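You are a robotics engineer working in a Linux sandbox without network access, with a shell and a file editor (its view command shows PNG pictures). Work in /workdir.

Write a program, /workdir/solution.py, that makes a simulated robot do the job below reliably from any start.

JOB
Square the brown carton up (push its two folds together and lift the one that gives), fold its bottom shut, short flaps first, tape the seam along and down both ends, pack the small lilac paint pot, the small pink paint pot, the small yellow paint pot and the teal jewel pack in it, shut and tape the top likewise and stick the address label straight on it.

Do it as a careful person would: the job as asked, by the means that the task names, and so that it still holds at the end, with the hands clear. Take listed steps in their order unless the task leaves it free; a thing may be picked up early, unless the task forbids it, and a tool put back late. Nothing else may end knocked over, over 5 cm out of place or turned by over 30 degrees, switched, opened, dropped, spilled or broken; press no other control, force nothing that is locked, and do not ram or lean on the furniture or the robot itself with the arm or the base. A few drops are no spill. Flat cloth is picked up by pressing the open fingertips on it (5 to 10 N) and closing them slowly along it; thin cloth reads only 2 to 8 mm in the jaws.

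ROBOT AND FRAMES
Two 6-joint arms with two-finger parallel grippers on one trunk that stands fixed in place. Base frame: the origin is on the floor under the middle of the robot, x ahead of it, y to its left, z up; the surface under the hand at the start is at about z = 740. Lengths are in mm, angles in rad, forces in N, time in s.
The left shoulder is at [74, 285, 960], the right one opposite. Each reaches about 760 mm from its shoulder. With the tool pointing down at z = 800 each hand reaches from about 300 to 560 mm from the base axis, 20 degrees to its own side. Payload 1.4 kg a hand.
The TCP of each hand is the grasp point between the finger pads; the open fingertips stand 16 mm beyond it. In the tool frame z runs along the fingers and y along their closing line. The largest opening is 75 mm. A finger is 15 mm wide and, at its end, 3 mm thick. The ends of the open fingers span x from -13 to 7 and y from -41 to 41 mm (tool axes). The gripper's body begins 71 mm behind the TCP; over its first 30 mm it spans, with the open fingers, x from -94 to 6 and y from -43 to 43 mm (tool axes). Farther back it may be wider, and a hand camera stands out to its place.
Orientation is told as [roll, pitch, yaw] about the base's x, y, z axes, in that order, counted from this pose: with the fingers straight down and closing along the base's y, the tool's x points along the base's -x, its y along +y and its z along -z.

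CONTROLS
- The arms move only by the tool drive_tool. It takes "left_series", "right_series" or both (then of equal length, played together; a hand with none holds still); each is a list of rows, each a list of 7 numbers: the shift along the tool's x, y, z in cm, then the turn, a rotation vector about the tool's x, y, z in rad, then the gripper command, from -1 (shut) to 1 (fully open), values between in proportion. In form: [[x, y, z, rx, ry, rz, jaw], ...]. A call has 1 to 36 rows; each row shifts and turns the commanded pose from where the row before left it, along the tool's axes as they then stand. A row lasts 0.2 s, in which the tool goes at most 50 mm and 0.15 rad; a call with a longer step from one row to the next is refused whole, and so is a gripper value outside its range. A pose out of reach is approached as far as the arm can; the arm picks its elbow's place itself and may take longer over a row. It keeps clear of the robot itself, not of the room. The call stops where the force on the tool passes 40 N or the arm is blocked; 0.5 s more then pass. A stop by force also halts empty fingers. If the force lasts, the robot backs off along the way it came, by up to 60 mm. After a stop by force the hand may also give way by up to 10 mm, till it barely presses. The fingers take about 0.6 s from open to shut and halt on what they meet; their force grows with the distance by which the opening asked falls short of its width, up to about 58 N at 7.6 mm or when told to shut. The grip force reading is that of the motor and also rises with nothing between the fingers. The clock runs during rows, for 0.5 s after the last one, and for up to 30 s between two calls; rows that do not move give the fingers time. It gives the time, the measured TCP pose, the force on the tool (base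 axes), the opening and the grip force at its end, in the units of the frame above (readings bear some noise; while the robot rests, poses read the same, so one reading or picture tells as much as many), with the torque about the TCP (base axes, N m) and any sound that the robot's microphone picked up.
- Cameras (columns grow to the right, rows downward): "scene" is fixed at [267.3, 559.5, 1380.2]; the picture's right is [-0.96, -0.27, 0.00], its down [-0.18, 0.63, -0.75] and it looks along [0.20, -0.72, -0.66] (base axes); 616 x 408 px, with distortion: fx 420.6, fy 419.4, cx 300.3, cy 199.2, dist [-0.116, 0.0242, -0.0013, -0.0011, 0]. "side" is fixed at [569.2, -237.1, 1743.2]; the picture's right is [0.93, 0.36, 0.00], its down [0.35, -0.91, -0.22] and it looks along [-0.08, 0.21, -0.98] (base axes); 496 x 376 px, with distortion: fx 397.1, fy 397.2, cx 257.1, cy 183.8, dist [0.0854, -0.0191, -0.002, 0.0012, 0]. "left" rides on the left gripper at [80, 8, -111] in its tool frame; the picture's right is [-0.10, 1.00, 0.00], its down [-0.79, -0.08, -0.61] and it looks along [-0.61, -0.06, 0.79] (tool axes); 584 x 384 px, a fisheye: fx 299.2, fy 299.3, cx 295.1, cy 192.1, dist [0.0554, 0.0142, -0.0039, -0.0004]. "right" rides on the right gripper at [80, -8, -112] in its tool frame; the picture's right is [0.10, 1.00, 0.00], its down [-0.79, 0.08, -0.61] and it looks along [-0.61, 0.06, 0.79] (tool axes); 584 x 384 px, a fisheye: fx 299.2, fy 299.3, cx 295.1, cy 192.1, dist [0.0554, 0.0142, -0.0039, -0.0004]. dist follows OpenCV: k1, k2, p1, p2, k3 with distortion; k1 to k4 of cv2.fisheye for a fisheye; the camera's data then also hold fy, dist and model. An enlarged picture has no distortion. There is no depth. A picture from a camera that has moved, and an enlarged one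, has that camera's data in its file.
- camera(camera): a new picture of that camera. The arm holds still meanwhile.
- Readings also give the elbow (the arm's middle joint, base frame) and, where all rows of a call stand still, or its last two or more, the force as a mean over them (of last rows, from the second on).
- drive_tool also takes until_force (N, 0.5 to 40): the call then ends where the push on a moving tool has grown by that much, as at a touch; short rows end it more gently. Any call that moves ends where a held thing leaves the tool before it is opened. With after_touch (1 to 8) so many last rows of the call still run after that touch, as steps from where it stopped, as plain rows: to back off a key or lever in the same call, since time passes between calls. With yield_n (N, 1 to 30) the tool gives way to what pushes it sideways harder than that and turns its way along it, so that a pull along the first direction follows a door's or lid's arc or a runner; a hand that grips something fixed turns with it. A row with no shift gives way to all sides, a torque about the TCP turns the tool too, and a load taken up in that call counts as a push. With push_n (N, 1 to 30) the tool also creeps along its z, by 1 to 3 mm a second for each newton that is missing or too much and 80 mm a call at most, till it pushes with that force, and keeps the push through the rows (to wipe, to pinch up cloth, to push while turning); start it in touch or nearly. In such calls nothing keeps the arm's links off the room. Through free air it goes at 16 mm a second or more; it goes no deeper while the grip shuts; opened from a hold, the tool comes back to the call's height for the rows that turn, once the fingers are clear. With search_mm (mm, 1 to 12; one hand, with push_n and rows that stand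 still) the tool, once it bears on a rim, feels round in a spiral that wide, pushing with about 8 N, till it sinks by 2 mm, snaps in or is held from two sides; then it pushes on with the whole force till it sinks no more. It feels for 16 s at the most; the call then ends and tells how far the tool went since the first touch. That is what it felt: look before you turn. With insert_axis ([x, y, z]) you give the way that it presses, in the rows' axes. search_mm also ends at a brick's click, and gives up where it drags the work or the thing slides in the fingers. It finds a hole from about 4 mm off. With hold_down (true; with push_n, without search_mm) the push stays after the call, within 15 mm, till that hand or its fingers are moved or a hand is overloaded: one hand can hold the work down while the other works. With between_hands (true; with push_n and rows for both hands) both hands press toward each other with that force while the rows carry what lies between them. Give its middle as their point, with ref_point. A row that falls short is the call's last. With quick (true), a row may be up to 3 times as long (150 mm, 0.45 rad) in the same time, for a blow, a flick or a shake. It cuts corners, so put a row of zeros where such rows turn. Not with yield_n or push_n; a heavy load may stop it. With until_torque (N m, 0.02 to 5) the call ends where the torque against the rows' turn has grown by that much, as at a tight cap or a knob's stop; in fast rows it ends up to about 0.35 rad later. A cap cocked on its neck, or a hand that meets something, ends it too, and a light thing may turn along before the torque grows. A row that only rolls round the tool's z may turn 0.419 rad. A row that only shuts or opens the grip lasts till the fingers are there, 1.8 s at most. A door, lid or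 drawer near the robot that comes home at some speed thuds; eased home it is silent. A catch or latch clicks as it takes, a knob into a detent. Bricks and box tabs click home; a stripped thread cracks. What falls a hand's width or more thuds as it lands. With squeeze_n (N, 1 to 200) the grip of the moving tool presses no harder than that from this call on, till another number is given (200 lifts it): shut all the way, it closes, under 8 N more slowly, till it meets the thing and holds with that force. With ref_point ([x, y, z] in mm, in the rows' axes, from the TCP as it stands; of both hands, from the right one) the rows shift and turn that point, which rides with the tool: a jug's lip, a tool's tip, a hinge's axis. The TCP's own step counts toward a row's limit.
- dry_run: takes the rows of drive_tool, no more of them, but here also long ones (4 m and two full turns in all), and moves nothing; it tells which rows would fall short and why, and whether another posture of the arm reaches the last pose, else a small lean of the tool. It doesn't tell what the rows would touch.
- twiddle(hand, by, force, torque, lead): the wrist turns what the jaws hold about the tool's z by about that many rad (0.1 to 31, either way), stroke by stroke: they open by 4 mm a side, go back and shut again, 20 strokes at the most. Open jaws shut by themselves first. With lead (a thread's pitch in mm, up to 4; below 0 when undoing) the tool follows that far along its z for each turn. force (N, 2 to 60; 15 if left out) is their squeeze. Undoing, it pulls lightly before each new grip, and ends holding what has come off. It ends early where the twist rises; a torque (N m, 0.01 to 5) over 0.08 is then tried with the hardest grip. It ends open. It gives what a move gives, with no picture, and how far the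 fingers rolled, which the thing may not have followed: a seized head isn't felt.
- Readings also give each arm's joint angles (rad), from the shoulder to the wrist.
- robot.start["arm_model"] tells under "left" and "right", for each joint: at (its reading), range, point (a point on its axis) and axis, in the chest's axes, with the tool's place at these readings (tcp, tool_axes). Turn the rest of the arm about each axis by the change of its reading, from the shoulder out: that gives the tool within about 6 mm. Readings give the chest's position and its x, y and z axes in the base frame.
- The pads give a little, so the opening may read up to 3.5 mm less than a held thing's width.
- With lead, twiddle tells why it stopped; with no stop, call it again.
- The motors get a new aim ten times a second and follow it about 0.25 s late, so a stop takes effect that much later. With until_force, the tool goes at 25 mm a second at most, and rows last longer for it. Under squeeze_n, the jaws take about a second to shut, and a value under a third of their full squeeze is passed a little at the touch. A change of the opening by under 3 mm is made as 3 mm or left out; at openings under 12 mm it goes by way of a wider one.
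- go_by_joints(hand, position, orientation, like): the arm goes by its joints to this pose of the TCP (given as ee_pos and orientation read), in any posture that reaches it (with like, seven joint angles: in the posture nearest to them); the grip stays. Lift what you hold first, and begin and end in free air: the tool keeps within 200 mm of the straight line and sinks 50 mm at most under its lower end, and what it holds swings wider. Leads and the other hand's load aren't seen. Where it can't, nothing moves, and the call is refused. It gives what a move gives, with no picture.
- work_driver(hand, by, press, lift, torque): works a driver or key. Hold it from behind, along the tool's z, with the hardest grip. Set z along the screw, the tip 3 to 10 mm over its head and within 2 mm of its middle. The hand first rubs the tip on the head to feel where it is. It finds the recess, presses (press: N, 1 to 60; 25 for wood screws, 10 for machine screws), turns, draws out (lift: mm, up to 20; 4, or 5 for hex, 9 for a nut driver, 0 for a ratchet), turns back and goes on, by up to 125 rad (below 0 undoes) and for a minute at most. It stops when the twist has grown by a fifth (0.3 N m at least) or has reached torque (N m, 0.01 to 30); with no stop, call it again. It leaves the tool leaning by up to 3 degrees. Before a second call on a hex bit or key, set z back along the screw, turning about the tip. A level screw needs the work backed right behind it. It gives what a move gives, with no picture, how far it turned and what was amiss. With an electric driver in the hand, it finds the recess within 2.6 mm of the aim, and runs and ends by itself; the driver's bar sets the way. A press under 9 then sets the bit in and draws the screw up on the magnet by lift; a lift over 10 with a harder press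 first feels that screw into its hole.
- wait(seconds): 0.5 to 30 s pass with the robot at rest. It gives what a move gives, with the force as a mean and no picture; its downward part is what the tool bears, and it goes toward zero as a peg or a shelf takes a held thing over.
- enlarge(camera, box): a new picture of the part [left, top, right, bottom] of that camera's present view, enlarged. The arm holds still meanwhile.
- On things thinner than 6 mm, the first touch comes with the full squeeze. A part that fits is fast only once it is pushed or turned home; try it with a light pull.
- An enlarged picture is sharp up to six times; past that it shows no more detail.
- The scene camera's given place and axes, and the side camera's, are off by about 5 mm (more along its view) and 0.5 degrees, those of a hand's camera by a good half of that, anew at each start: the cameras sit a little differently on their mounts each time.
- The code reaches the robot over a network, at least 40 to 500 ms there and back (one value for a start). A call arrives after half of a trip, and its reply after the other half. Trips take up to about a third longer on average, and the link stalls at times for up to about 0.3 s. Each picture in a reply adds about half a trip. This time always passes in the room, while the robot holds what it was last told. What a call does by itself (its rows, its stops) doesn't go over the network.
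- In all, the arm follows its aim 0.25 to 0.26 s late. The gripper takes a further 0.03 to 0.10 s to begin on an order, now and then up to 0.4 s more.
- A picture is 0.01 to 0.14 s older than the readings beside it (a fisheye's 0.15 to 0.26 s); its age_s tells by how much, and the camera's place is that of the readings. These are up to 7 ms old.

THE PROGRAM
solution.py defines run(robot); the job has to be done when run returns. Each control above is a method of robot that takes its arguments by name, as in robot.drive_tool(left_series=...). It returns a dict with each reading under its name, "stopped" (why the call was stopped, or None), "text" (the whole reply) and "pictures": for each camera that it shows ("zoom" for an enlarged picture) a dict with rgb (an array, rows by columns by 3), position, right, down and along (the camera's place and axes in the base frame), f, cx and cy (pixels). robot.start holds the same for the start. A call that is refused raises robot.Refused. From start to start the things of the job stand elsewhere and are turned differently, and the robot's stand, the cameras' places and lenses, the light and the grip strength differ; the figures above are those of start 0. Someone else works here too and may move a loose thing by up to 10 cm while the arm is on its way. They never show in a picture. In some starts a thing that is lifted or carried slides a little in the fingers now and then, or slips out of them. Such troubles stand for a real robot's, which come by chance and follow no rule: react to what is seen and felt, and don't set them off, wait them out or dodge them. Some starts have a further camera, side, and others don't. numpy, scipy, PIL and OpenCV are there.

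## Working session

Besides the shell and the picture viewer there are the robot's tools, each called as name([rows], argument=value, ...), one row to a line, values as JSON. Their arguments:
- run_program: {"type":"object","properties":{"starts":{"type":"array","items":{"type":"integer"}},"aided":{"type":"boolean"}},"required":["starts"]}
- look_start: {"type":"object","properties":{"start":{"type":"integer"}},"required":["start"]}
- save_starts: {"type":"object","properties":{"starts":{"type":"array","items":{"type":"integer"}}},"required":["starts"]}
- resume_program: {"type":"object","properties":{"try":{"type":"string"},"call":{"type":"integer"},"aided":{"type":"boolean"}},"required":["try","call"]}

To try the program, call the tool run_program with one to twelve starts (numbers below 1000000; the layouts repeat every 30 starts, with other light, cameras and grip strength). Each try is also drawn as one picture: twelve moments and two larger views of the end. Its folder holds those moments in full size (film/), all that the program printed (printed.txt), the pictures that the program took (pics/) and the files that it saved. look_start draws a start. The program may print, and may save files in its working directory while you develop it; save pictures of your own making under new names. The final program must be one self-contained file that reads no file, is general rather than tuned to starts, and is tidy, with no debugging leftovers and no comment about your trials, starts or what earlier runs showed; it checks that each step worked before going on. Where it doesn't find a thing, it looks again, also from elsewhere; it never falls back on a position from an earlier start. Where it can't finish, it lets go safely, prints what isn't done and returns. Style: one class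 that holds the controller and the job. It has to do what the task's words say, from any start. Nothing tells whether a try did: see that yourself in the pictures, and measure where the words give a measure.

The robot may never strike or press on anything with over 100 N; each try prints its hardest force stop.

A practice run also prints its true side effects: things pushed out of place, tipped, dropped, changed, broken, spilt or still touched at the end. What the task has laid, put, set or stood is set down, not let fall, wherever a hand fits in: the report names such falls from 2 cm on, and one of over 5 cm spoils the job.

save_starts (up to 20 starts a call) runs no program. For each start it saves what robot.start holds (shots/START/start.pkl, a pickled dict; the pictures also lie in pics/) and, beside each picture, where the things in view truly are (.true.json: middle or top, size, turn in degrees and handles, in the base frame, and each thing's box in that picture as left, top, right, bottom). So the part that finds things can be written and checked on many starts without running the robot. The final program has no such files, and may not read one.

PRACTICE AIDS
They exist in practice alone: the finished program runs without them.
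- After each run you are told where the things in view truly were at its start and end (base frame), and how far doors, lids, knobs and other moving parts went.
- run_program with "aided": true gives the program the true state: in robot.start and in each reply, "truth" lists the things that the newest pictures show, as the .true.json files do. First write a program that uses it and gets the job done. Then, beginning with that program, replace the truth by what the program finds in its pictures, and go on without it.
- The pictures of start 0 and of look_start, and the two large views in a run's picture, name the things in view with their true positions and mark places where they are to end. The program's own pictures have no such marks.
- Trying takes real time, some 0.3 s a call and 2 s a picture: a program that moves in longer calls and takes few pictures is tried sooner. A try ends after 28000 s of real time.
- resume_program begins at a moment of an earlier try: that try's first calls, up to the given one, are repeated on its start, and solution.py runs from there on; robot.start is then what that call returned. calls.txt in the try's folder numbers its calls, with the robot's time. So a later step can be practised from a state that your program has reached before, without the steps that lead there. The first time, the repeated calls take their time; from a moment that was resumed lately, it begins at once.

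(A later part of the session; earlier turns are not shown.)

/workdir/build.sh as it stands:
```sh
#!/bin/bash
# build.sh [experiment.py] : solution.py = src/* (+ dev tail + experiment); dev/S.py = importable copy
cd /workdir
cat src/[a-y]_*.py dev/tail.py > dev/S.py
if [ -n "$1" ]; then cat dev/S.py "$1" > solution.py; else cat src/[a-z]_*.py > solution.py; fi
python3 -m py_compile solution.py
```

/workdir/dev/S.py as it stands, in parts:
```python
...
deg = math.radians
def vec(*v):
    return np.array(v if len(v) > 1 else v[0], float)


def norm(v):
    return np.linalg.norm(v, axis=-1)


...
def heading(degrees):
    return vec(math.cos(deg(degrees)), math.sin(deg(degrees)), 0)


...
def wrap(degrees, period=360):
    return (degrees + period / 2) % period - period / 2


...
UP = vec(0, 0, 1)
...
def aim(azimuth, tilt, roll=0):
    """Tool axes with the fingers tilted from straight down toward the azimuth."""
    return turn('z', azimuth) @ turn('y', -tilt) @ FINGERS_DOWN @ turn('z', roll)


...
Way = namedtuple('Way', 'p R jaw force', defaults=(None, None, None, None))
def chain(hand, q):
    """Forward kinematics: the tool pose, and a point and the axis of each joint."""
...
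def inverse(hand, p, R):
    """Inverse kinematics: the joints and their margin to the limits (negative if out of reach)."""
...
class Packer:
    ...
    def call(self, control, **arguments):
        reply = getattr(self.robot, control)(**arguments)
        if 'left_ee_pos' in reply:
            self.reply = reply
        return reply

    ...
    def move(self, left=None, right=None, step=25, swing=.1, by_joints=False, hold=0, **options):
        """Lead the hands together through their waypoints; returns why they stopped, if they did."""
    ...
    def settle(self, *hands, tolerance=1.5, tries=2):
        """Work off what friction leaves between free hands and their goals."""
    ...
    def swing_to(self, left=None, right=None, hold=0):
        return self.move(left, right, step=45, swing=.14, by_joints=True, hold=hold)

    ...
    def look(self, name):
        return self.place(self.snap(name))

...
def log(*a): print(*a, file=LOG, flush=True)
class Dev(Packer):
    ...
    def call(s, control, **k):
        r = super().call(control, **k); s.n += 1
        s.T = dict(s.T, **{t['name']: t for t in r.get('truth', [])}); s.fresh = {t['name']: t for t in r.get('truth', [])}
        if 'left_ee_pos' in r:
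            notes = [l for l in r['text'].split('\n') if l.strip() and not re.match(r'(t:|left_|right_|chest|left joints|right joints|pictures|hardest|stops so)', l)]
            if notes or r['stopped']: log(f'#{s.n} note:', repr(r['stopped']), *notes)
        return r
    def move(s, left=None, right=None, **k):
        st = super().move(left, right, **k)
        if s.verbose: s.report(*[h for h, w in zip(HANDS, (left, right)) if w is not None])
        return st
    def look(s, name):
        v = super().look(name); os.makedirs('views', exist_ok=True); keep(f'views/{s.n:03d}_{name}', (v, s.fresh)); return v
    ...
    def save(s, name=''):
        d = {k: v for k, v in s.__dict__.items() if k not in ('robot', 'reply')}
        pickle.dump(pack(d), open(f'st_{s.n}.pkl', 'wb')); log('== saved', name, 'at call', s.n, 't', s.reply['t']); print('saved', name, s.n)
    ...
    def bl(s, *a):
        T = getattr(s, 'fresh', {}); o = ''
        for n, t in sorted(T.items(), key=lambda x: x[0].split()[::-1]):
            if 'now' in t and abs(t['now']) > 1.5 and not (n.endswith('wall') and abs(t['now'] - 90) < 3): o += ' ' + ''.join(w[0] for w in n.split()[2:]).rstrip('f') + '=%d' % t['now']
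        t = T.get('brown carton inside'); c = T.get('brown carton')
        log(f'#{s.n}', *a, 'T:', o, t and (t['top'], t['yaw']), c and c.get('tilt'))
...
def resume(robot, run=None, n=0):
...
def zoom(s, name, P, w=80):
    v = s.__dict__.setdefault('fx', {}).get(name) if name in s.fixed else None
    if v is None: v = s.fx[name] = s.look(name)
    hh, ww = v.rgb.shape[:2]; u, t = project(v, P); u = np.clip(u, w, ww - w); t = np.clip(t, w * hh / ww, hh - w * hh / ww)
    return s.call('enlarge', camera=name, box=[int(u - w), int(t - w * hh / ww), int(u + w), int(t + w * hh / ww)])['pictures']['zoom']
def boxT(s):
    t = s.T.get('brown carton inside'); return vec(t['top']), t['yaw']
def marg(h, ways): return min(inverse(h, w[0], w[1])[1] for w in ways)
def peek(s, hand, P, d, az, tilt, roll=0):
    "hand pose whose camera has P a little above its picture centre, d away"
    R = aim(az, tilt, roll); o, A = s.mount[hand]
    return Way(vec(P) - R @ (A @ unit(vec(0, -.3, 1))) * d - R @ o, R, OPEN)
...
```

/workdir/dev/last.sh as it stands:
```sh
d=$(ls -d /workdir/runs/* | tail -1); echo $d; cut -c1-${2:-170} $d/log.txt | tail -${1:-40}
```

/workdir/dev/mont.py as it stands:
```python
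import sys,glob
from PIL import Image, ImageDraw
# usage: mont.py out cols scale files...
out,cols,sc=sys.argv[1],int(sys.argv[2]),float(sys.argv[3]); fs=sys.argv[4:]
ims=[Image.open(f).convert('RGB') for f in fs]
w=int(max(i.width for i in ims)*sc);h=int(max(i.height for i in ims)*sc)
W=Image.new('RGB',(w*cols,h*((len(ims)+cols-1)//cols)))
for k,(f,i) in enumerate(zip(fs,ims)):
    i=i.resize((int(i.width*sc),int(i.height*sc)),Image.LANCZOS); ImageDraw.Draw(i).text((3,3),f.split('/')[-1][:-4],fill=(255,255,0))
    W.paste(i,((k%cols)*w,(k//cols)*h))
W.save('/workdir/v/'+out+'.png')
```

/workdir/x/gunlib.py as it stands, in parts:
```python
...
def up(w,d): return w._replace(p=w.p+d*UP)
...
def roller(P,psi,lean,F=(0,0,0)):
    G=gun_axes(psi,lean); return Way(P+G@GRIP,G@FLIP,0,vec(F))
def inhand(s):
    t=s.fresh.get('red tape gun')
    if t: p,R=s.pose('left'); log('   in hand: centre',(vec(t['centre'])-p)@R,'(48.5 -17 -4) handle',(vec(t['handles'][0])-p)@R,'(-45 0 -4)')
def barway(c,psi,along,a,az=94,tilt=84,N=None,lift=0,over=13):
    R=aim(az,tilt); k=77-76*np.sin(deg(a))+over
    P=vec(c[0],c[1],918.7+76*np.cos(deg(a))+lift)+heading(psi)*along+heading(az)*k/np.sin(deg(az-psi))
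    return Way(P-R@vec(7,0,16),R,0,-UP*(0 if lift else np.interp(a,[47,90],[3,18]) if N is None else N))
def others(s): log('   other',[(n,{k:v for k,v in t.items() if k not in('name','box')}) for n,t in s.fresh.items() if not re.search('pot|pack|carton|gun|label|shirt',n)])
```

resume_program(try="049_start24", call=179, aided=true)

```text
start 24: the program ran to its end; ended at 392 s after 19 calls; force stops 0; side effects: class carton front bottom is still touched; class gun is still touched; class carton back bottom is still touched; picture: runs/050_start24/film.png
truly, at the start (base frame, mm): brown carton middle [411.0, 33.0, 742.0], turned -72.0 degrees; small lilac paint pot middle [312.0, -321.0, 759.0], turned 157.0 degrees; brown carton inside top [368.0, 19.0, 818.0], turned -72.0 degrees; small pink paint pot middle [469.0, -315.0, 759.0], turned -79.0 degrees; small yellow paint pot middle [297.0, -185.0, 759.0], turned -104.0 degrees; teal jewel pack middle [377.0, -411.0, 753.0], turned 26.0 degrees; address label middle [601.0, -312.0, 815.0], turned -96.0 degrees; brown carton left bottom flap middle [319.0, 39.0, 748.0], turned to 0.0 degrees (shut 90.0, open 0.0); brown carton front bottom flap middle [326.0, 5.0, 742.0], turned to 0.0 degrees (shut 90.0, open 0.0); brown carton left wall middle [400.0, 66.0, 748.0], turned to 2.0 degrees (shut 90.0, open 0.0); brown carton back bottom flap middle [374.0, -138.0, 751.0], turned to 0.0 degrees (shut 90.0, open 0.0); brown carton right bottom flap middle [388.0, -170.0, 744.0], turned to -0.0 degrees (shut 90.0, open 0.0); brown carton back wall middle [458.0, -110.0, 751.0], turned to 178.0 degrees (shut 90.0, open 0.0); brown carton left top flap middle [480.0, 93.0, 748.0],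 turned to 0.0 degrees (shut 90.0, open 0.0); brown carton front top flap middle [495.0, 61.0, 742.0], turned to 0.0 degrees (shut 90.0, open 0.0); label feeder middle [627.0, -314.0, 777.0], turned -96.0 degrees
truly, at the end (base frame, mm): brown carton middle [352.0, 77.0, 866.0], turned -138.0 degrees; small lilac paint pot middle [312.0, -321.0, 759.0], turned 157.0 degrees; brown carton inside top [403.0, 19.0, 911.0], turned -138.0 degrees; small pink paint pot middle [469.0, -315.0, 759.0], turned -79.0 degrees; small yellow paint pot middle [297.0, -185.0, 759.0], turned -104.0 degrees; teal jewel pack middle [377.0, -411.0, 753.0], turned 26.0 degrees; address label middle [601.0, -312.0, 815.0], turned -96.0 degrees; brown carton left bottom flap middle [455.0, 68.0, 911.0], turned to 92.6 degrees (shut 90.0, open 0.0); brown carton front bottom flap middle [377.0, 48.0, 917.0], turned to 90.4 degrees (shut 90.0, open 0.0); brown carton back bottom flap middle [425.0, -13.0, 918.0], turned to 89.1 degrees (shut 90.0, open 0.0); brown carton left wall middle [485.0, 92.0, 866.0], turned to 88.1 degrees (shut 90.0, open 0.0); red tape gun middle [296.0, -8.0, 1073.0], turned 164.0 degrees; brown carton back wall middle [450.0, -41.0, 866.0], turned to 91.9 degrees (shut 90.0, open 0.0); brown carton right bottom flap middle [347.0, -32.0, 912.0], turned to 91.2 degrees (shut 90.0, open 0.0); brown carton left top flap middle [485.0, 92.0, 781.0], turned to -0.0 degrees (shut 90.0, open 0.0); brown carton front top flap middle [352.0, 77.0, 778.0], turned to -0.1 degrees (shut 90.0, open 0.0)
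truly, parts that move: brown carton left bottom flap turns from 90 (shut) to 0 (open) degrees: 0 at the start, 0 to 92.8 on the way, 92.6 at the end; brown carton front bottom flap turns from 90 (shut) to 0 (open) degrees: 0 at the start, 0 to 90.4 on the way, 90.4 at the end; brown carton left wall turns from 90 (shut) to 0 (open) degrees: 2 at the start, 2 to 88.1 on the way, 88.1 at the end; brown carton back bottom flap turns from 90 (shut) to 0 (open) degrees: 0 at the start, 0 to 89.1 on the way, 89.1 at the end; brown carton right bottom flap turns from 90 (shut) to 0 (open) degrees: -0 at the start, -0 to 91.2 on the way, 91.2 at the end; brown carton back wall turns from 90 (shut) to 0 (open) degrees: 178 at the start, 91.9 to 178 on the way, 91.9 at the end; brown carton left top flap turns from 90 (shut) to 0 (open) degrees: 0 at the start, 0 to 0 on the way, -0 at the end; brown carton front top flap turns from 90 (shut) to 0 (open) degrees: 0 at the start, -0.1 to 2 on the way, -0.1 at the end
saved at wall 190
saved on top 198
```

```bash
cd /workdir; dev/last.sh 50 200; d=$(ls -d runs/* | tail -1); python3 dev/mont.py a 3 0.9 $(ls $d/pics/*zoom.png | tail -6)
```

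```text
/workdir/runs/050_start24
   in hand: centre [ 62.6 -15.7  -4.3] (48.5 -17 -4) handle [-31.1   1.7  -9.7] (-45 0 -4)
#180 l at [ 228.7  -85.9 1185.2] err [-6.2 -2.4 -4.8] rot [ 1.3 -0.1 -0.9] F [-0.6  1.2 -3.7] w 21.8
#180 r at [ 435.5   78.4 1031. ] err [-2.7  2.4  1.8] rot [-0.1  0.2  0.4] F [-5.  -3.  -1.2] w 0.0
#181 r at [ 433.6   79.  1001.7] err [-4.6  3.  10.6] rot [0.  0.1 0.6] F [ 0.1 -0.1  3.7] w 0.0
#184 r at [430.1  56.5 928.2] err [-9.8  5.5  0.8] rot [ 1.  -0.5  3. ] F [-1.   1.  21.9] w 0.0
#186 bar T:  bb=89 fb=90 lb=92 rb=91 ([402.0, 20.0, 911.0], -138.0) 90
#187 note: None left hand out of reach, approached as far as the arm can: row 5 (row 5: the arm would meet the other arm; short by 20.0 mm and 0.0 rad)
#187 l at [ 265.7  -92.9 1135.7] err [-11.3  -4.9  83.7] rot [ 0.6 -0.3 -0.1] F [-0.5 -0.5 -1.2] w 21.8
#188 note: None left hand out of reach, approached as far as the arm can: row 1 (row 1: the arm would meet the other arm; short by 34.0 mm and 0.052 rad)
   in hand: centre [ 67.1 -17.3  -6.4] (48.5 -17 -4) handle [-26.8  -0.1  -5.5] (-45 0 -4)
== saved at wall at call 190 t 380.1
#191 l at [ 300.   -63.6 1148.5] err [12.  15.5 96.5] rot [ 2.9 -5.7  5.8] F [ 1.3 -4.  -2.5] w 21.8
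   in hand: centre [ 67.9 -17.6  -5.9] (48.5 -17 -4) handle [-25.8  -0.3  -6.1] (-45 0 -4)
#192 T:  bb=89 fb=90 lb=92 rb=91 ([403.0, 20.0, 911.0], -138.0) 90
#193 l at [ 301.8  -66.2 1217.9] err [ 13.8  13.  112.9] rot [ 2.5 -6.1  6. ] F [-1.4  0.8 -8.2] w 21.8
#194 T:  bb=89 fb=90 lb=92 rb=91 ([403.0, 20.0, 911.0], -138.0) 90
   other []
#195 l at [ 309.1  -44.9 1157.2] err [-14.2   5.6  33.4] rot [11.7  7.4  0.7] F [ 1.2 -3.8 -1.9] w 21.8
#196 l at [ 334.2   -9.4 1128.2] err [-27.2  10.3   4.4] rot [12.7 14.9 -0.2] F [ 0.  -2.4  1.6] w 21.8
#198 T:  bb=89 fb=90 lb=92 rb=91 ([403.0, 19.0, 911.0], -138.0) 90
   in hand: centre [ 65.4 -14.6  -4.3] (48.5 -17 -4) handle [-28.1   2.6  -4.9] (-45 0 -4)
   other []
== saved on top at call 198 t 391.6
```

View /workdir/v/a.png

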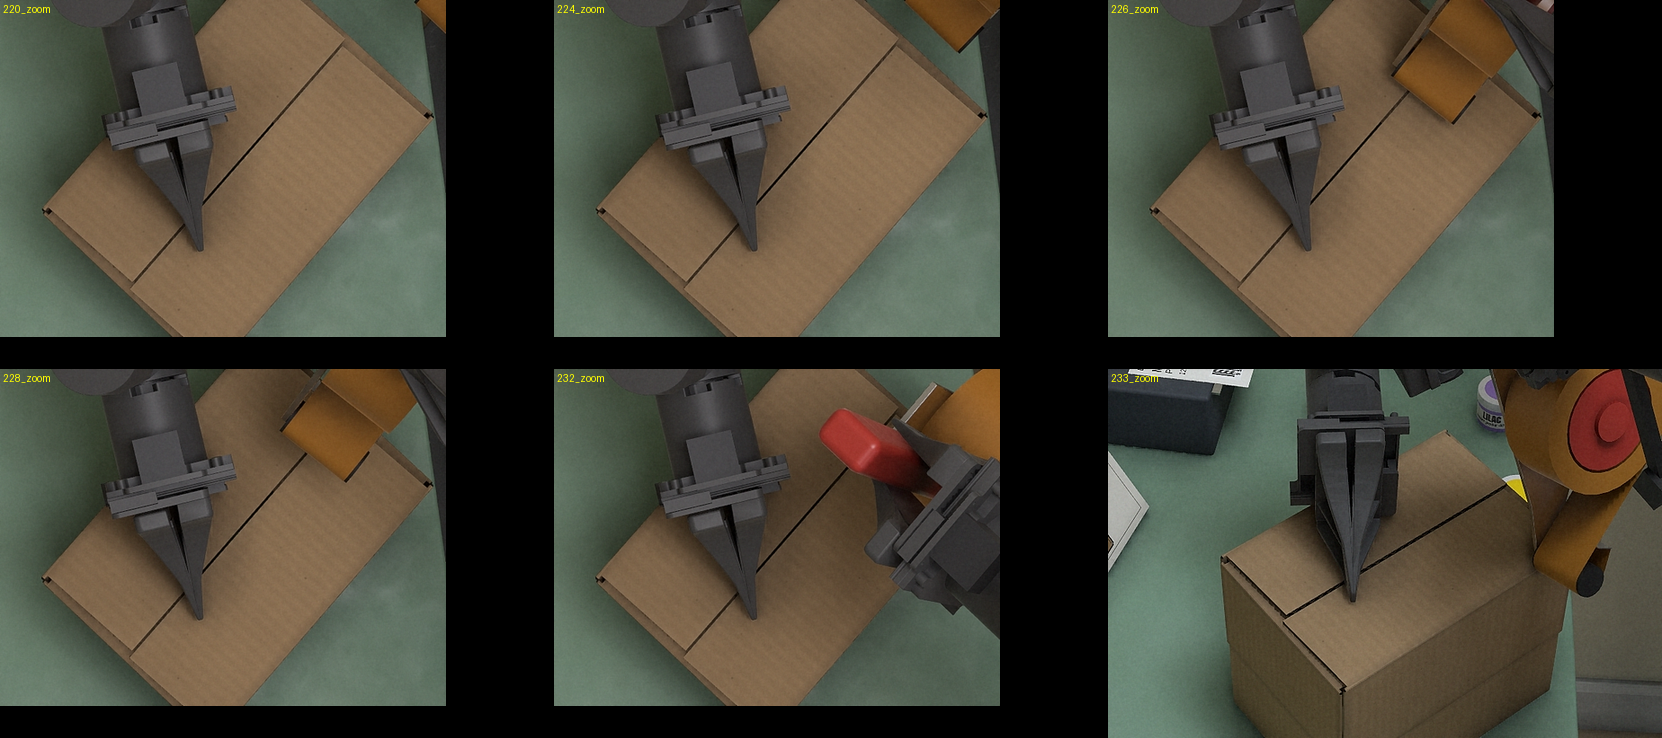

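```bash
cd /workdir; cat > dev/t.py <<'EOF'
from S import *
exec(open('/workdir/x/gunlib.py').read())
def segd(a,b,c,d):
    s=np.linspace(0,1,15)[:,None]; return norm((a+(b-a)*s)[:,None]-(c+(d-c)*s)[None]).min()
def segs(h,w):
    c=chain(h,inverse(h,w[0],w[1])[0]); o=c.origins; return [(o[1],o[2]),(o[2],o[3]),(o[3],o[4]),(o[4],c.p+c.R@vec(-44,0,-70)),(c.p+c.R@vec(-44,0,-70),c.p)]
def gap(wl,wr): return min(segd(*a,*b) for a in segs('left',wl) for b in segs('right',wr))
print('refused at',gap((vec(265.7,-92.9,1135.7),roller(vec(0,0,0),39,0).R),(vec(430,56.5,928),aim(97,84))))
for cx,cy in((400,0),(400,40),(440,0),(440,40),(400,80),(480,40)):
  for psi in (0,10,20,30):
    c=vec(cx,cy,0); t=heading(psi); o=''
    for top in (919,848):
        P=lambda a,z: c+t*a+UP*(top+z)
        st=[roller(P(-145,-55),psi,0),roller(P(-126,-55),psi,0),roller(P(-126,10),psi,0),roller(P(-60,12),psi,10)]
        en=[roller(P(110,12),psi,10),roller(P(126,0),psi,50),roller(P(126,-55),psi,55),roller(P(126,-60),psi,35)]
        az=min(psi+90,95); b=lambda al:(lambda w:w._replace(p=w.p+UP*(top-919)))(barway(c,psi,al,90,az))
        o+=' | L %.2f %.2f R %.2f %.2f gap %d %d'%(marg('left',st),marg('left',en),marg('right',[b(40)]),marg('right',[b(-40)]),min(gap(w,b(40)) for w in st),min(gap(w,b(-40)) for w in en))
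    print(cx,cy,psi,o)
EOF
cd v; python3 ../dev/t.py
```

```text
refused at 99.41289866854612
400 0 0  | L 0.39 -0.47 R 0.33 0.41 gap 186 218 | L 0.20 -0.43 R 0.33 0.31 gap 186 218
400 0 10  | L 0.41 -0.06 R 0.25 0.29 gap 183 222 | L 0.23 -0.02 R 0.25 0.29 gap 183 222
400 0 20  | L 0.47 0.37 R 0.27 0.27 gap 157 229 | L 0.30 0.39 R 0.27 0.27 gap 155 229
400 0 30  | L 0.56 0.51 R 0.29 0.26 gap 124 236 | L 0.40 0.51 R 0.29 0.26 gap 123 236
400 40 0  | L 0.29 -0.40 R 0.41 0.51 gap 186 218 | L 0.12 -0.36 R 0.41 0.30 gap 186 218
400 40 10  | L 0.33 -0.02 R 0.33 0.39 gap 183 222 | L 0.13 0.02 R 0.33 0.39 gap 183 222
400 40 20  | L 0.37 0.32 R 0.35 0.37 gap 168 229 | L 0.18 0.32 R 0.35 0.37 gap 168 229
400 40 30  | L 0.45 0.43 R 0.37 0.36 gap 135 236 | L 0.28 0.43 R 0.37 0.36 gap 135 236
440 0 0  | L 0.36 -0.86 R 0.30 0.36 gap 186 218 | L 0.32 -0.82 R 0.30 0.36 gap 186 218
440 0 10  | L 0.49 -0.46 R 0.22 0.25 gap 183 222 | L 0.33 -0.42 R 0.22 0.25 gap 183 222
440 0 20  | L 0.54 -0.01 R 0.24 0.24 gap 152 229 | L 0.38 0.03 R 0.24 0.24 gap 150 229
440 0 30  | L 0.63 0.45 R 0.25 0.22 gap 118 236 | L 0.41 0.51 R 0.25 0.22 gap 118 236
440 40 0  | L 0.25 -0.79 R 0.38 0.46 gap 186 218 | L 0.25 -0.76 R 0.38 0.43 gap 186 218
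440 40 10  | L 0.41 -0.41 R 0.30 0.34 gap 183 222 | L 0.23 -0.38 R 0.30 0.34 gap 183 222
440 40 20  | L 0.44 0.01 R 0.31 0.33 gap 163 229 | L 0.27 0.05 R 0.31 0.33 gap 164 229
440 40 30  | L 0.51 0.43 R 0.33 0.31 gap 129 236 | L 0.36 0.43 R 0.33 0.31 gap 131 236
400 80 0  | L 0.16 -0.35 R 0.50 0.59 gap 186 204 | L 0.07 -0.31 R 0.50 0.33 gap 186 217
400 80 10  | L 0.28 0.00 R 0.41 0.48 gap 183 222 | L 0.05 0.04 R 0.41 0.40 gap 183 222
400 80 20  | L 0.30 0.25 R 0.43 0.46 gap 177 229 | L 0.08 0.25 R 0.43 0.41 gap 177 229
400 80 30  | L 0.35 0.35 R 0.44 0.45 gap 145 236 | L 0.16 0.35 R 0.44 0.41 gap 145 236
480 40 0  | L 0.22 -1.18 R 0.35 0.41 gap 186 194 | L 0.22 -1.15 R 0.35 0.41 gap 186 199
480 40 10  | L 0.45 -0.81 R 0.27 0.30 gap 183 222 | L 0.35 -0.78 R 0.27 0.30 gap 183 222
480 40 20  | L 0.53 -0.39 R 0.28 0.29 gap 158 229 | L 0.38 -0.35 R 0.28 0.29 gap 159 229
480 40 30  | L 0.60 0.07 R 0.30 0.28 gap 122 236 | L 0.41 0.12 R 0.30 0.28 gap 125 236
```

```bash
cd /workdir
cat > x/tape1.py <<'EOF'
exec(open('/workdir/x/gunlib.py').read())
GRIP=vec(-206,33,-6)
def run(robot):
    s=resume(robot,'049_start24',179); s.verbose=True; c,psi=vec(409,24,0),39; t=heading(psi); n=heading(psi+90); s.contact['left']=vec(206,33,-6)
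    R=aim(90,60); W=lambda d,z: Way(c-t*92+n*d+UP*z-R[:,2]*16,R,0)
    s.swing_to(right=W(-130,900)); s.move(right=[W(-100,835),W(-38,835),W(-100,835),W(-160,960)],step=12); s.call('camera',camera='side'); s.bl(); c,psi=boxT(s); c[2]=0; psi=wrap(psi,180); t=heading(psi)
    s.swing_to(left=roller(c-t*170+UP*1000+heading(psi+90)*30,psi,0),right=barway(c,psi,40,47,lift=60))
    s.move(right=barway(c,psi,40,47,lift=20)); s.settle('right')
    s.move(right=[barway(c,psi,40,a) for a in (47,58,68,78,90)],step=8,hold=2); zoom(s,'side',c+UP*917,60); s.bl('bar'); c,psi=boxT(s); c[2]=0; psi=wrap(psi,180); t=heading(psi)
    P=lambda a,z: c+t*a+UP*z
    s.move(left=[roller(P(-150,940),psi,0),roller(P(-140,862),psi,0)],step=20); s.settle('left'); zoom(s,'side',c+UP*917,60); inhand(s); s.c,s.psi=c,psi; s.save('at wall')
    s.move(left=roller(P(-126,862),psi,0,t*4),step=5,hold=3); zoom(s,'side',c+UP*917,60); inhand(s); s.bl()
    s.move(left=roller(P(-126,915),psi,0,t*4),step=5,hold=1); zoom(s,'side',c+UP*917,60); s.bl(); others(s)
    s.move(left=[roller(P(-114-12*np.cos(deg(a)),919+12*np.sin(deg(a))),psi,a/9,(t*np.cos(deg(a))*4-UP*np.sin(deg(a))*6)) for a in (0,30,60,90)],step=4)
    s.move(left=roller(P(-65,931),psi,10,-UP*10),step=5,hold=1); zoom(s,'side',c+UP*917,60); zoom(s,'scene',c+UP*917,90); s.bl(); inhand(s); others(s)
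    s.save('on top')
MOCKT={'brown carton inside':dict(top=[400,35,911],yaw=21)}
EOF
./build.sh x/tape1.py; python3 dev/mock.py
```

```text
sim time 30
```

resume_program(try="049_start24", call=179, aided=true)

```text
start 24: the program ran to its end; ended at 401 s after 22 calls; force stops 0; side effects: class carton front bottom is still touched; class gun is still touched; picture: runs/051_start24/film.png
truly, at the start (base frame, mm): brown carton middle [411.0, 33.0, 742.0], turned -72.0 degrees; small lilac paint pot middle [312.0, -321.0, 759.0], turned 157.0 degrees; brown carton inside top [368.0, 19.0, 818.0], turned -72.0 degrees; small pink paint pot middle [469.0, -315.0, 759.0], turned -79.0 degrees; small yellow paint pot middle [297.0, -185.0, 759.0], turned -104.0 degrees; teal jewel pack middle [377.0, -411.0, 753.0], turned 26.0 degrees; address label middle [601.0, -312.0, 815.0], turned -96.0 degrees; brown carton left bottom flap middle [319.0, 39.0, 748.0], turned to 0.0 degrees (shut 90.0, open 0.0); brown carton front bottom flap middle [326.0, 5.0, 742.0], turned to 0.0 degrees (shut 90.0, open 0.0); brown carton left wall middle [400.0, 66.0, 748.0], turned to 2.0 degrees (shut 90.0, open 0.0); brown carton back bottom flap middle [374.0, -138.0, 751.0], turned to 0.0 degrees (shut 90.0, open 0.0); brown carton right bottom flap middle [388.0, -170.0, 744.0], turned to -0.0 degrees (shut 90.0, open 0.0); brown carton back wall middle [458.0, -110.0, 751.0], turned to 178.0 degrees (shut 90.0, open 0.0); brown carton left top flap middle [480.0, 93.0, 748.0], turned to 0.0 degrees (shut 90.0, open 0.0); brown carton front top flap middle [495.0, 61.0, 742.0], turned to 0.0 degrees (shut 90.0, open 0.0); label feeder middle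 [627.0, -314.0, 777.0], turned -96.0 degrees
truly, at the end (base frame, mm): brown carton middle [347.0, 101.0, 866.0], turned -152.0 degrees; small lilac paint pot middle [312.0, -321.0, 759.0], turned 157.0 degrees; brown carton inside top [383.0, 33.0, 911.0], turned -152.0 degrees; small pink paint pot middle [469.0, -315.0, 759.0], turned -79.0 degrees; small yellow paint pot middle [297.0, -185.0, 759.0], turned -104.0 degrees; teal jewel pack middle [377.0, -411.0, 753.0], turned 26.0 degrees; address label middle [601.0, -312.0, 815.0], turned -96.0 degrees; brown carton left bottom flap middle [445.0, 67.0, 911.0], turned to 92.8 degrees (shut 90.0, open 0.0); brown carton front bottom flap middle [365.0, 67.0, 917.0], turned to 90.4 degrees (shut 90.0, open 0.0); brown carton back bottom flap middle [396.0, -3.0, 917.0], turned to 90.4 degrees (shut 90.0, open 0.0); red tape gun middle [296.0, -11.0, 1079.0], turned -157.0 degrees; brown carton left wall middle [479.0, 84.0, 866.0], turned to 88.0 degrees (shut 90.0, open 0.0); brown carton back wall middle [414.0, -37.0, 866.0], turned to 92.0 degrees (shut 90.0, open 0.0); brown carton right bottom flap middle [316.0, -3.0, 912.0], turned to 91.2 degrees (shut 90.0, open 0.0); brown carton left top flap middle [479.0, 84.0, 781.0], turned to -0.0 degrees (shut 90.0, open 0.0); brown carton right wall middle [281.0, -20.0, 866.0], turned to 88.0 degrees (shut 90.0, open 0.0)
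truly, parts that move: brown carton left bottom flap turns from 90 (shut) to 0 (open) degrees: 0 at the start, 0 to 92.8 on the way, 92.8 at the end; brown carton front bottom flap turns from 90 (shut) to 0 (open) degrees: 0 at the start, 0 to 90.4 on the way, 90.4 at the end; brown carton left wall turns from 90 (shut) to 0 (open) degrees: 2 at the start, 2 to 88 on the way, 88 at the end; brown carton back bottom flap turns from 90 (shut) to 0 (open) degrees: 0 at the start, 0 to 90.4 on the way, 90.4 at the end; brown carton right bottom flap turns from 90 (shut) to 0 (open) degrees: -0 at the start, -0 to 91.2 on the way, 91.2 at the end; brown carton back wall turns from 90 (shut) to 0 (open) degrees: 178 at the start, 92 to 178 on the way, 92 at the end; brown carton left top flap turns from 90 (shut) to 0 (open) degrees: 0 at the start, 0 to 0 on the way, -0 at the end; brown carton front top flap turns from 90 (shut) to 0 (open) degrees: 0 at the start, 0 to 0 on the way, 0 at the end
saved at wall 193
saved on top 201
```

```bash
cd /workdir; dev/last.sh 50 200; d=$(ls -d runs/* | tail -1); python3 dev/mont.py a 3 0.9 $(ls $d/pics/*zoom.png | tail -6)
```

```text
/workdir/runs/051_start24
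#180 r at [ 416.4 -150.6  904.6] err [-2.9 -1.9 -3.4] rot [-1.5  2.2 -1.6] F [-4.7  0.1 -0.7] w 0.0
#181 r at [ 439.6 -171.4  970.8] err [1.4 0.7 2.8] rot [-0.3 -0.6 -0.2] F [-5.6  2.  -0.7] w 0.0
#182 T:  bb=48 fb=46 lb=92 rb=90 ([385.0, 39.0, 911.0], -153.0) 90
#183 l at [ 188.6  -34.4 1204.6] err [-4.6 -2.6 -1.4] rot [ 0.7  0.3 -1.9] F [ 1.2  0.8 -1.8] w 21.8
#183 r at [ 416.    81.4 1031.7] err [-3.1  2.1 -7.5] rot [-1.3  0.1  0.5] F [5.5 1.7 1.2] w 0.0
#184 r at [412.7  81.8 995.7] err [-6.4  2.5 -3.4] rot [-0.8  1.3  0.5] F [ 0.8 -0.3  2.2] w 0.0
#187 r at [411.8  57.8 927.9] err [-8.9  0.6  0.6] rot [0.4 0.1 2. ] F [-0.9  1.3 20.2] w 0.0
#189 bar T:  bb=89 fb=90 lb=92 rb=90 ([382.0, 33.0, 911.0], -152.0) 90
#190 l at [ 230.   -50.2 1056.9] err [ -2.1   3.3 -11.1] rot [ 2.6  0.8 -0.2] F [-2.6  0.  -2.1] w 21.8
   in hand: centre [ 56.9 -17.4  -6.3] (48.5 -17 -4) handle [-36.9   0.7  -7. ] (-45 0 -4)
== saved at wall at call 193 t 389.3
#194 note: None heard: rip
#194 l at [ 242.4  -47.7 1065.5] err [-2.  -0.8 -2.5] rot [ 0.4 -0.1 -0.5] F [-4.7 -3.  -4.1] w 21.8
   in hand: centre [ 56.4 -17.6  -6.2] (48.5 -17 -4) handle [-36.5  -0.2  -6.9] (-45 0 -4)
#195 T:  bb=89 fb=90 lb=92 rb=91 ([382.0, 33.0, 911.0], -152.0) 90
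#196 note: None heard: rip
#196 l at [ 255.5  -38.8 1128.8] err [11.1  8.2  7.8] rot [ 0.5 -3.6  2.4] F [ 0.6  0.1 -6.3] w 21.8
#197 T:  bb=89 fb=90 lb=92 rb=91 ([383.0, 33.0, 911.0], -152.0) 90
   other []
#198 note: None heard: rip
#198 l at [ 290.9  -21.4 1131.7] err [ 3.8  2.9 -7.9] rot [ 2.  -1.1  1.2] F [-2.2  2.5 -1.1] w 21.8
#199 note: None heard: rip
#199 l at [ 324.6   -6.1 1131.8] err [-5.7 -4.9 -7.8] rot [ 0.6  1.6 -1.5] F [-4.8  0.   2.8] w 21.8
#201 T:  bb=90 fb=90 lb=92 rb=91 ([383.0, 33.0, 911.0], -152.0) 90
   in hand: centre [ 57.4 -17.   -7.3] (48.5 -17 -4) handle [-36.8   0.4  -8.3] (-45 0 -4)
   other []
== saved on top at call 201 t 400.9
```

View /workdir/v/a.png

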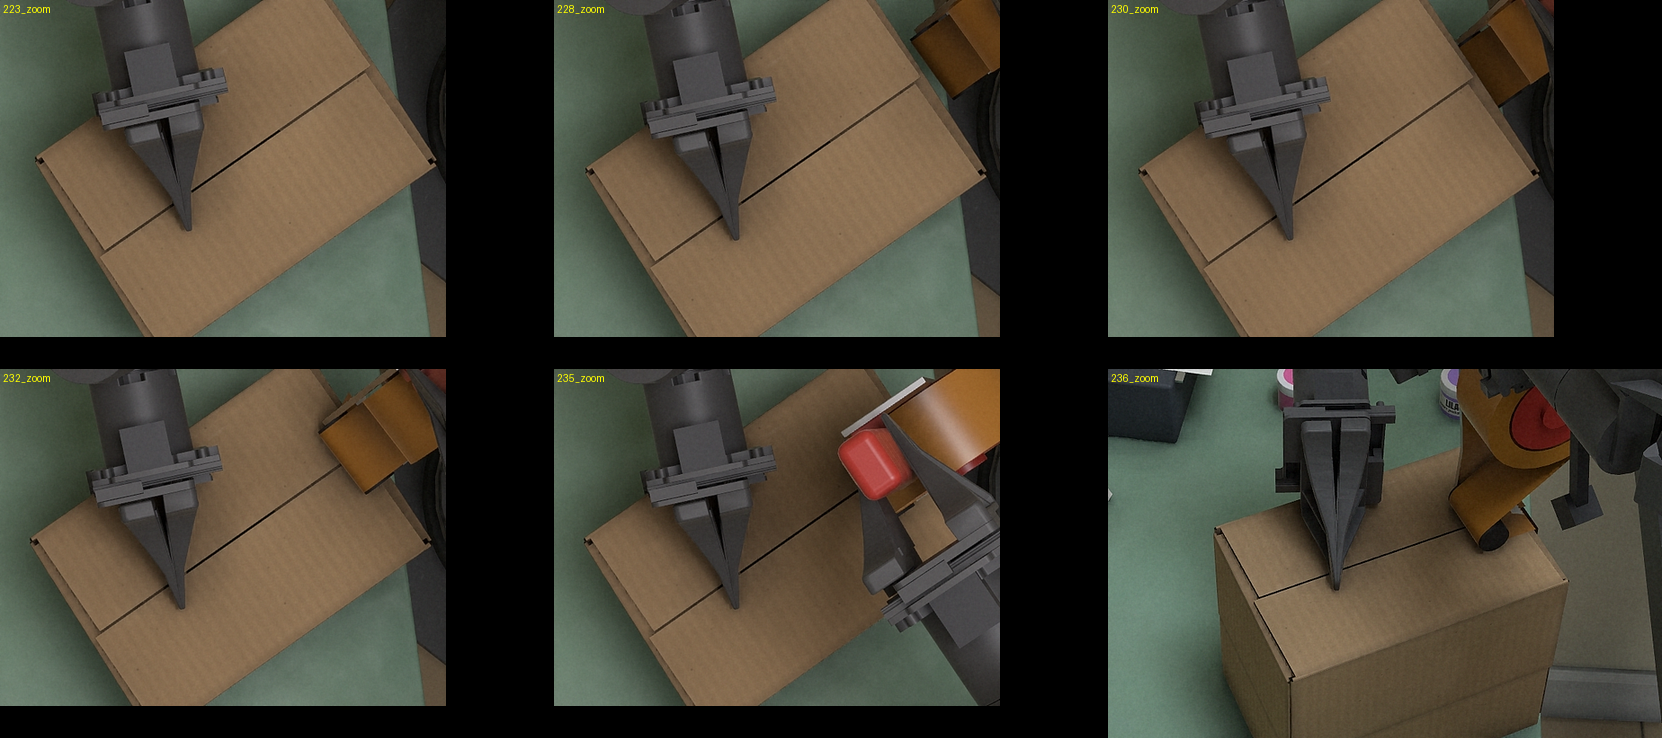

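```bash
cd /workdir
cat > x/tape2.py <<'EOF'
exec(open('/workdir/x/gunlib.py').read())
GRIP=vec(-198,33,-7)
def run(robot):
    s=resume(robot,'051_start24',201); s.verbose=True; c,psi=s.c,s.psi; t=heading(psi); s.contact['left']=vec(198,33,-7); Z=np.zeros(3)
    P=lambda a,z: c+t*a+UP*z
    def shot(): zoom(s,'scene',P(40,917),90); s.bl(); inhand(s)
    s.move(left=roller(P(-45,931),psi,10,-UP*12+t*1),step=5)
    g=s.goal['right']; s.move(right=[Way(force=Z),Way(g.p+20*UP),Way(g.p+40*UP-g.R[:,2]*90)],step=15); shot()
    s.move(left=roller(P(95,931),psi,10,-UP*12+t*1),step=8); shot()
    s.swing_to(right=barway(c,psi,-45,90,lift=25)); s.move(right=barway(c,psi,-45,90,N=15),step=8,hold=1); shot(); s.save('at far edge')
    s.move(left=roller(P(105,931),psi,55,-UP*4+t*1),step=8); shot()
    s.move(left=[roller(P(113+12*np.sin(deg(a)),919+12*np.cos(deg(a))),psi,55,(-t*np.sin(deg(a))*3-UP*np.cos(deg(a))*3)) for a in (0,30,60,90)],step=4); shot()
    s.move(left=roller(P(125,862),psi,58,-t*3.5),step=5,hold=1); shot(); s.save('down the end')
    for th in (45,35,25):
        s.move(left=roller(P(125+max(0,(40-th)*.45),862),psi,th,-t*3.5),step=5,hold=1); shot()
    s.save('leaned')
EOF
./build.sh x/tape2.py; python3 dev/mock.py
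```

```text
sim time 32
```

resume_program(try="051_start24", call=201, aided=true)

```text
start 24: the program ran to its end; ended at 432 s after 20 calls; force stops 0; side effects: class carton front bottom is still touched; class gun is still touched; picture: runs/052_start24/film.png
truly, at the start (base frame, mm): brown carton middle [411.0, 33.0, 742.0], turned -72.0 degrees; small lilac paint pot middle [312.0, -321.0, 759.0], turned 157.0 degrees; brown carton inside top [368.0, 19.0, 818.0], turned -72.0 degrees; small pink paint pot middle [469.0, -315.0, 759.0], turned -79.0 degrees; small yellow paint pot middle [297.0, -185.0, 759.0], turned -104.0 degrees; teal jewel pack middle [377.0, -411.0, 753.0], turned 26.0 degrees; address label middle [601.0, -312.0, 815.0], turned -96.0 degrees; brown carton left bottom flap middle [319.0, 39.0, 748.0], turned to 0.0 degrees (shut 90.0, open 0.0); brown carton front bottom flap middle [326.0, 5.0, 742.0], turned to 0.0 degrees (shut 90.0, open 0.0); brown carton left wall middle [400.0, 66.0, 748.0], turned to 2.0 degrees (shut 90.0, open 0.0); brown carton back bottom flap middle [374.0, -138.0, 751.0], turned to 0.0 degrees (shut 90.0, open 0.0); brown carton right bottom flap middle [388.0, -170.0, 744.0], turned to -0.0 degrees (shut 90.0, open 0.0); brown carton back wall middle [458.0, -110.0, 751.0], turned to 178.0 degrees (shut 90.0, open 0.0); brown carton left top flap middle [480.0, 93.0, 748.0], turned to 0.0 degrees (shut 90.0, open 0.0); brown carton front top flap middle [495.0, 61.0, 742.0], turned to 0.0 degrees (shut 90.0, open 0.0); label feeder middle [627.0, -314.0, 777.0], turned -96.0 degrees
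truly, at the end (base frame, mm): brown carton middle [345.0, 103.0, 866.0], turned -152.0 degrees; small lilac paint pot middle [312.0, -321.0, 759.0], turned 157.0 degrees; brown carton inside top [381.0, 35.0, 911.0], turned -152.0 degrees; small pink paint pot middle [469.0, -315.0, 759.0], turned -79.0 degrees; small yellow paint pot middle [297.0, -185.0, 759.0], turned -104.0 degrees; teal jewel pack middle [377.0, -411.0, 753.0], turned 26.0 degrees; address label middle [601.0, -312.0, 815.0], turned -96.0 degrees; brown carton right bottom flap middle [314.0, -2.0, 912.0], turned to 91.9 degrees (shut 90.0, open 0.0); brown carton back bottom flap middle [395.0, -2.0, 917.0], turned to 90.3 degrees (shut 90.0, open 0.0); brown carton front bottom flap middle [363.0, 69.0, 917.0], turned to 90.5 degrees (shut 90.0, open 0.0); red tape gun middle [511.0, 106.0, 1015.0], turned -154.0 degrees; brown carton right wall middle [280.0, -19.0, 866.0], turned to 88.0 degrees (shut 90.0, open 0.0); brown carton back wall middle [413.0, -36.0, 866.0], turned to 92.0 degrees (shut 90.0, open 0.0); brown carton left bottom flap middle [444.0, 69.0, 910.0], turned to 94.8 degrees (shut 90.0, open 0.0); brown carton right top flap middle [280.0, -19.0, 782.0], turned to 0.0 degrees (shut 90.0, open 0.0); brown carton left wall middle [478.0, 86.0, 866.0], turned to 88.0 degrees (shut 90.0, open 0.0)
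truly, parts that move: brown carton left bottom flap turns from 90 (shut) to 0 (open) degrees: 0 at the start, 0 to 94.8 on the way, 94.8 at the end; brown carton front bottom flap turns from 90 (shut) to 0 (open) degrees: 0 at the start, 0 to 90.5 on the way, 90.5 at the end; brown carton left wall turns from 90 (shut) to 0 (open) degrees: 2 at the start, 2 to 88 on the way, 88 at the end; brown carton back bottom flap turns from 90 (shut) to 0 (open) degrees: 0 at the start, 0 to 90.4 on the way, 90.3 at the end; brown carton right bottom flap turns from 90 (shut) to 0 (open) degrees: -0 at the start, -0 to 91.9 on the way, 91.9 at the end; brown carton back wall turns from 90 (shut) to 0 (open) degrees: 178 at the start, 92 to 178 on the way, 92 at the end; brown carton left top flap turns from 90 (shut) to 0 (open) degrees: 0 at the start, 0 to 0 on the way, -0 at the end; brown carton front top flap turns from 90 (shut) to 0 (open) degrees: 0 at the start, 0 to 0 on the way, 0 at the end
saved at far edge 209
saved down the end 215
saved leaned 221
```

```bash
cd /workdir; dev/last.sh 60 200; d=$(ls -d runs/* | tail -1); python3 dev/mont.py a 3 0.8 $(ls $d/pics/*zoom.png | tail -9)
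```

```text
/workdir/runs/052_start24
#202 note: None heard: rip
#202 l at [ 344.9    5.2 1132.7] err [-2.3 -1.4  1. ] rot [-0.5  0.3 -0.7] F [-3. -1. 10.] w 21.8
#203 r at [427.3 -33.2 971.1] err [ 0.4 -1.1 -5.7] rot [-0.3  1.4 -0.7] F [-0.3  0.2 -3.3] w 0.0
#204 T:  bb=90 fb=90 lb=93 rb=91 bt=2 ([383.0, 33.0, 911.0], -152.0) 90
   in hand: centre [ 57.7 -16.6  -7.3] (48.5 -17 -4) handle [-36.    0.6  -7.1] (-45 0 -4)
#205 note: None heard: rip, rip, rip
#205 l at [ 474.3   73.5 1133.2] err [3.5 1.2 1.4] rot [ 0.7 -2.6  0.6] F [-3.9 -1.1  7.1] w 21.8
#206 T:  bb=90 fb=90 lb=93 rb=91 bt=2 ([391.0, 38.0, 917.0], -152.0) 90
   in hand: centre [ 58.6 -15.7  -6.9] (48.5 -17 -4) handle [-35.3   0.6  -7.6] (-45 0 -4)
#207 r at [333.5   9.4 945.3] err [-8.7 -2.6 -7.1] rot [-1.1  1.7  1.9] F [ 3.3  0.8 -1.8] w 0.0
#208 r at [337.9  13.  928.3] err [-4.4  1.   1. ] rot [ 0.4 -0.2  0.7] F [-1.  -0.5 17.3] w 0.0
#209 T:  bb=90 fb=90 lb=94 rb=91 ([381.0, 35.0, 911.0], -152.0) 90
   in hand: centre [ 58.4 -17.7  -6.3] (48.5 -17 -4) handle [-35.   -0.7  -7.2] (-45 0 -4)
== saved at far edge at call 209 t 413.6
#210 note: None heard: rip
#210 l at [ 610.9  148.5 1059.2] err [  6.4   5.1 -12.4] rot [ 3.4 -6.2  1.5] F [-7.5 -0.7 -4.5] w 21.8
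#211 T:  bb=90 fb=90 lb=94 rb=91 ([381.0, 35.0, 911.0], -152.0) 90
   in hand: centre [ 59.2 -16.8  -7.8] (48.5 -17 -4) handle [-34.    1.3  -5.3] (-45 0 -4)
#212 l at [ 618.7  147.  1059.6] err [-3.5 -5.8  0. ] rot [ 1.3 -2.1 -0.8] F [-3.4  0.3 -4.5] w 21.8
#213 T:  bb=90 fb=90 lb=94 rb=91 ([381.0, 35.0, 911.0], -152.0) 90
   in hand: centre [ 59.5 -15.9  -8.9] (48.5 -17 -4) handle [-34.4   2.   -6.8] (-45 0 -4)
#214 note: None heard: rip
#214 l at [ 626.3  154.2 1003.8] err [-2.2 -2.   8.8] rot [-0.  -1.5 -0.8] F [ 3.7  0.6 -0.4] w 21.8
#215 T:  bb=90 fb=90 lb=94 rb=91 ([381.0, 35.0, 911.0], -152.0) 90
   in hand: centre [ 59.  -16.5  -9.8] (48.5 -17 -4) handle [-34.5   0.8  -7. ] (-45 0 -4)
== saved down the end at call 215 t 424.6
#216 l at [ 599.5  141.2 1021.9] err [ 0.9  0.9 -3.4] rot [-0.2  0.1 -0.5] F [10.8  3.3 -4.1] w 21.8
#217 T:  bb=90 fb=90 lb=94 rb=91 ([381.0, 35.0, 911.0], -152.0) 90
   in hand: centre [ 60.5 -15.2  -8.7] (48.5 -17 -4) handle [-32.7   1.4  -6.4] (-45 0 -4)
#218 note: None heard: snap
#218 l at [ 574.6  130.  1043. ] err [ 0.6  2.8 -0.2] rot [-0.3  0.3 -0.1] F [ 9.7  3.8 -3.3] w 21.8
#219 T:  bb=90 fb=90 lb=94 rb=91 ([381.0, 35.0, 911.0], -152.0) 90
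   in hand: centre [ 60.2 -15.8  -9.6] (48.5 -17 -4) handle [-33.4   2.1  -6.9] (-45 0 -4)
#220 l at [ 549.9  117.3 1063.2] err [0.8 3.4 7.8] rot [-0.6 -0.4 -0.1] F [ 8.9  3.2 -1.7] w 21.8
#221 T:  bb=90 fb=90 lb=94 rb=91 ([381.0, 35.0, 911.0], -152.0) 90
   in hand: centre [ 60.3 -15.6  -8.8] (48.5 -17 -4) handle [-33.6   1.3  -7. ] (-45 0 -4)
== saved leaned at call 221 t 432.1
```

View /workdir/v/a.png

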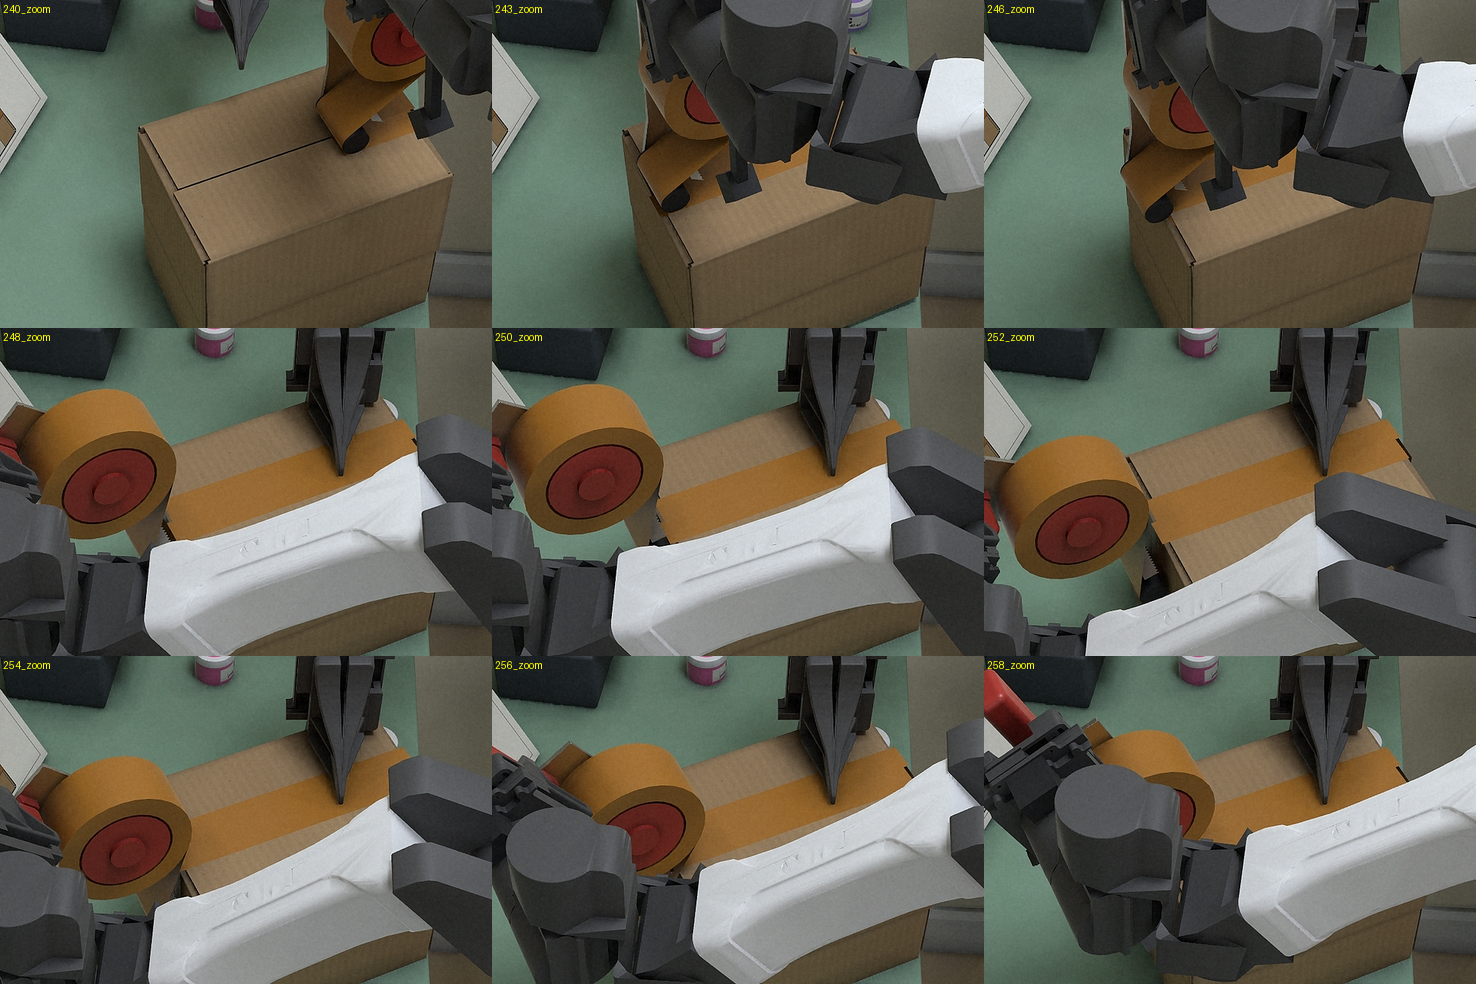

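```bash
cd /workdir
cat > x/tape3.py <<'EOF'
exec(open('/workdir/x/gunlib.py').read())
GRIP=vec(-198,33,-7)
def run(robot):
    s=resume(robot,'052_start24',221); s.verbose=True; c,psi=s.c,s.psi; t=heading(psi); Z=np.zeros(3)
    P=lambda a,z: c+t*a+UP*z
    s.move(left=[roller(P(135,862),psi,30),roller(P(160,875),psi,35),roller(P(150,960),psi,25)],step=10)
    s.swing_to(left=roller(vec(400,300,900),60,10))
    g=s.goal['right']; s.move(right=[Way(force=Z),Way(g.p+20*UP),Way(g.p+60*UP-g.R[:,2]*120)],step=15); zoom(s,'scene',P(40,900),90); s.bl(); zoom(s,'side',P(0,900),60); s.save('taped')
    for w in (peek(s,'right',P(-112,880),200,70,50),peek(s,'right',P(112,880),220,100,40)):
        log(w.p,marg('right',[w])); s.swing_to(right=[up(s.goal['right'],60),w],hold=5); s.look('right')
    zoom(s,'scene',vec(700,200,870),130)
EOF
./build.sh x/tape3.py; python3 dev/mock.py; grep '^\[' /tmp/mock/log.txt
```

```text
[(650, "log(w.p,marg('right',[w])); s.swing_to(right=[up(s.goal['rig"), (383, 'return self.move(left, right, step=45, swing=.14, by_joints='), (576, 'st = super().move(left, right, **k)'), (336, "raise Trouble(f'a pose is out of the {h} arm\\'s reach')")] Trouble("a pose is out of the right arm's reach")
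sim time 14
[264.8 -68.5 934.3] 0.5613559489693305
[491.5  27.  952.3] -0.04042564397566139
```

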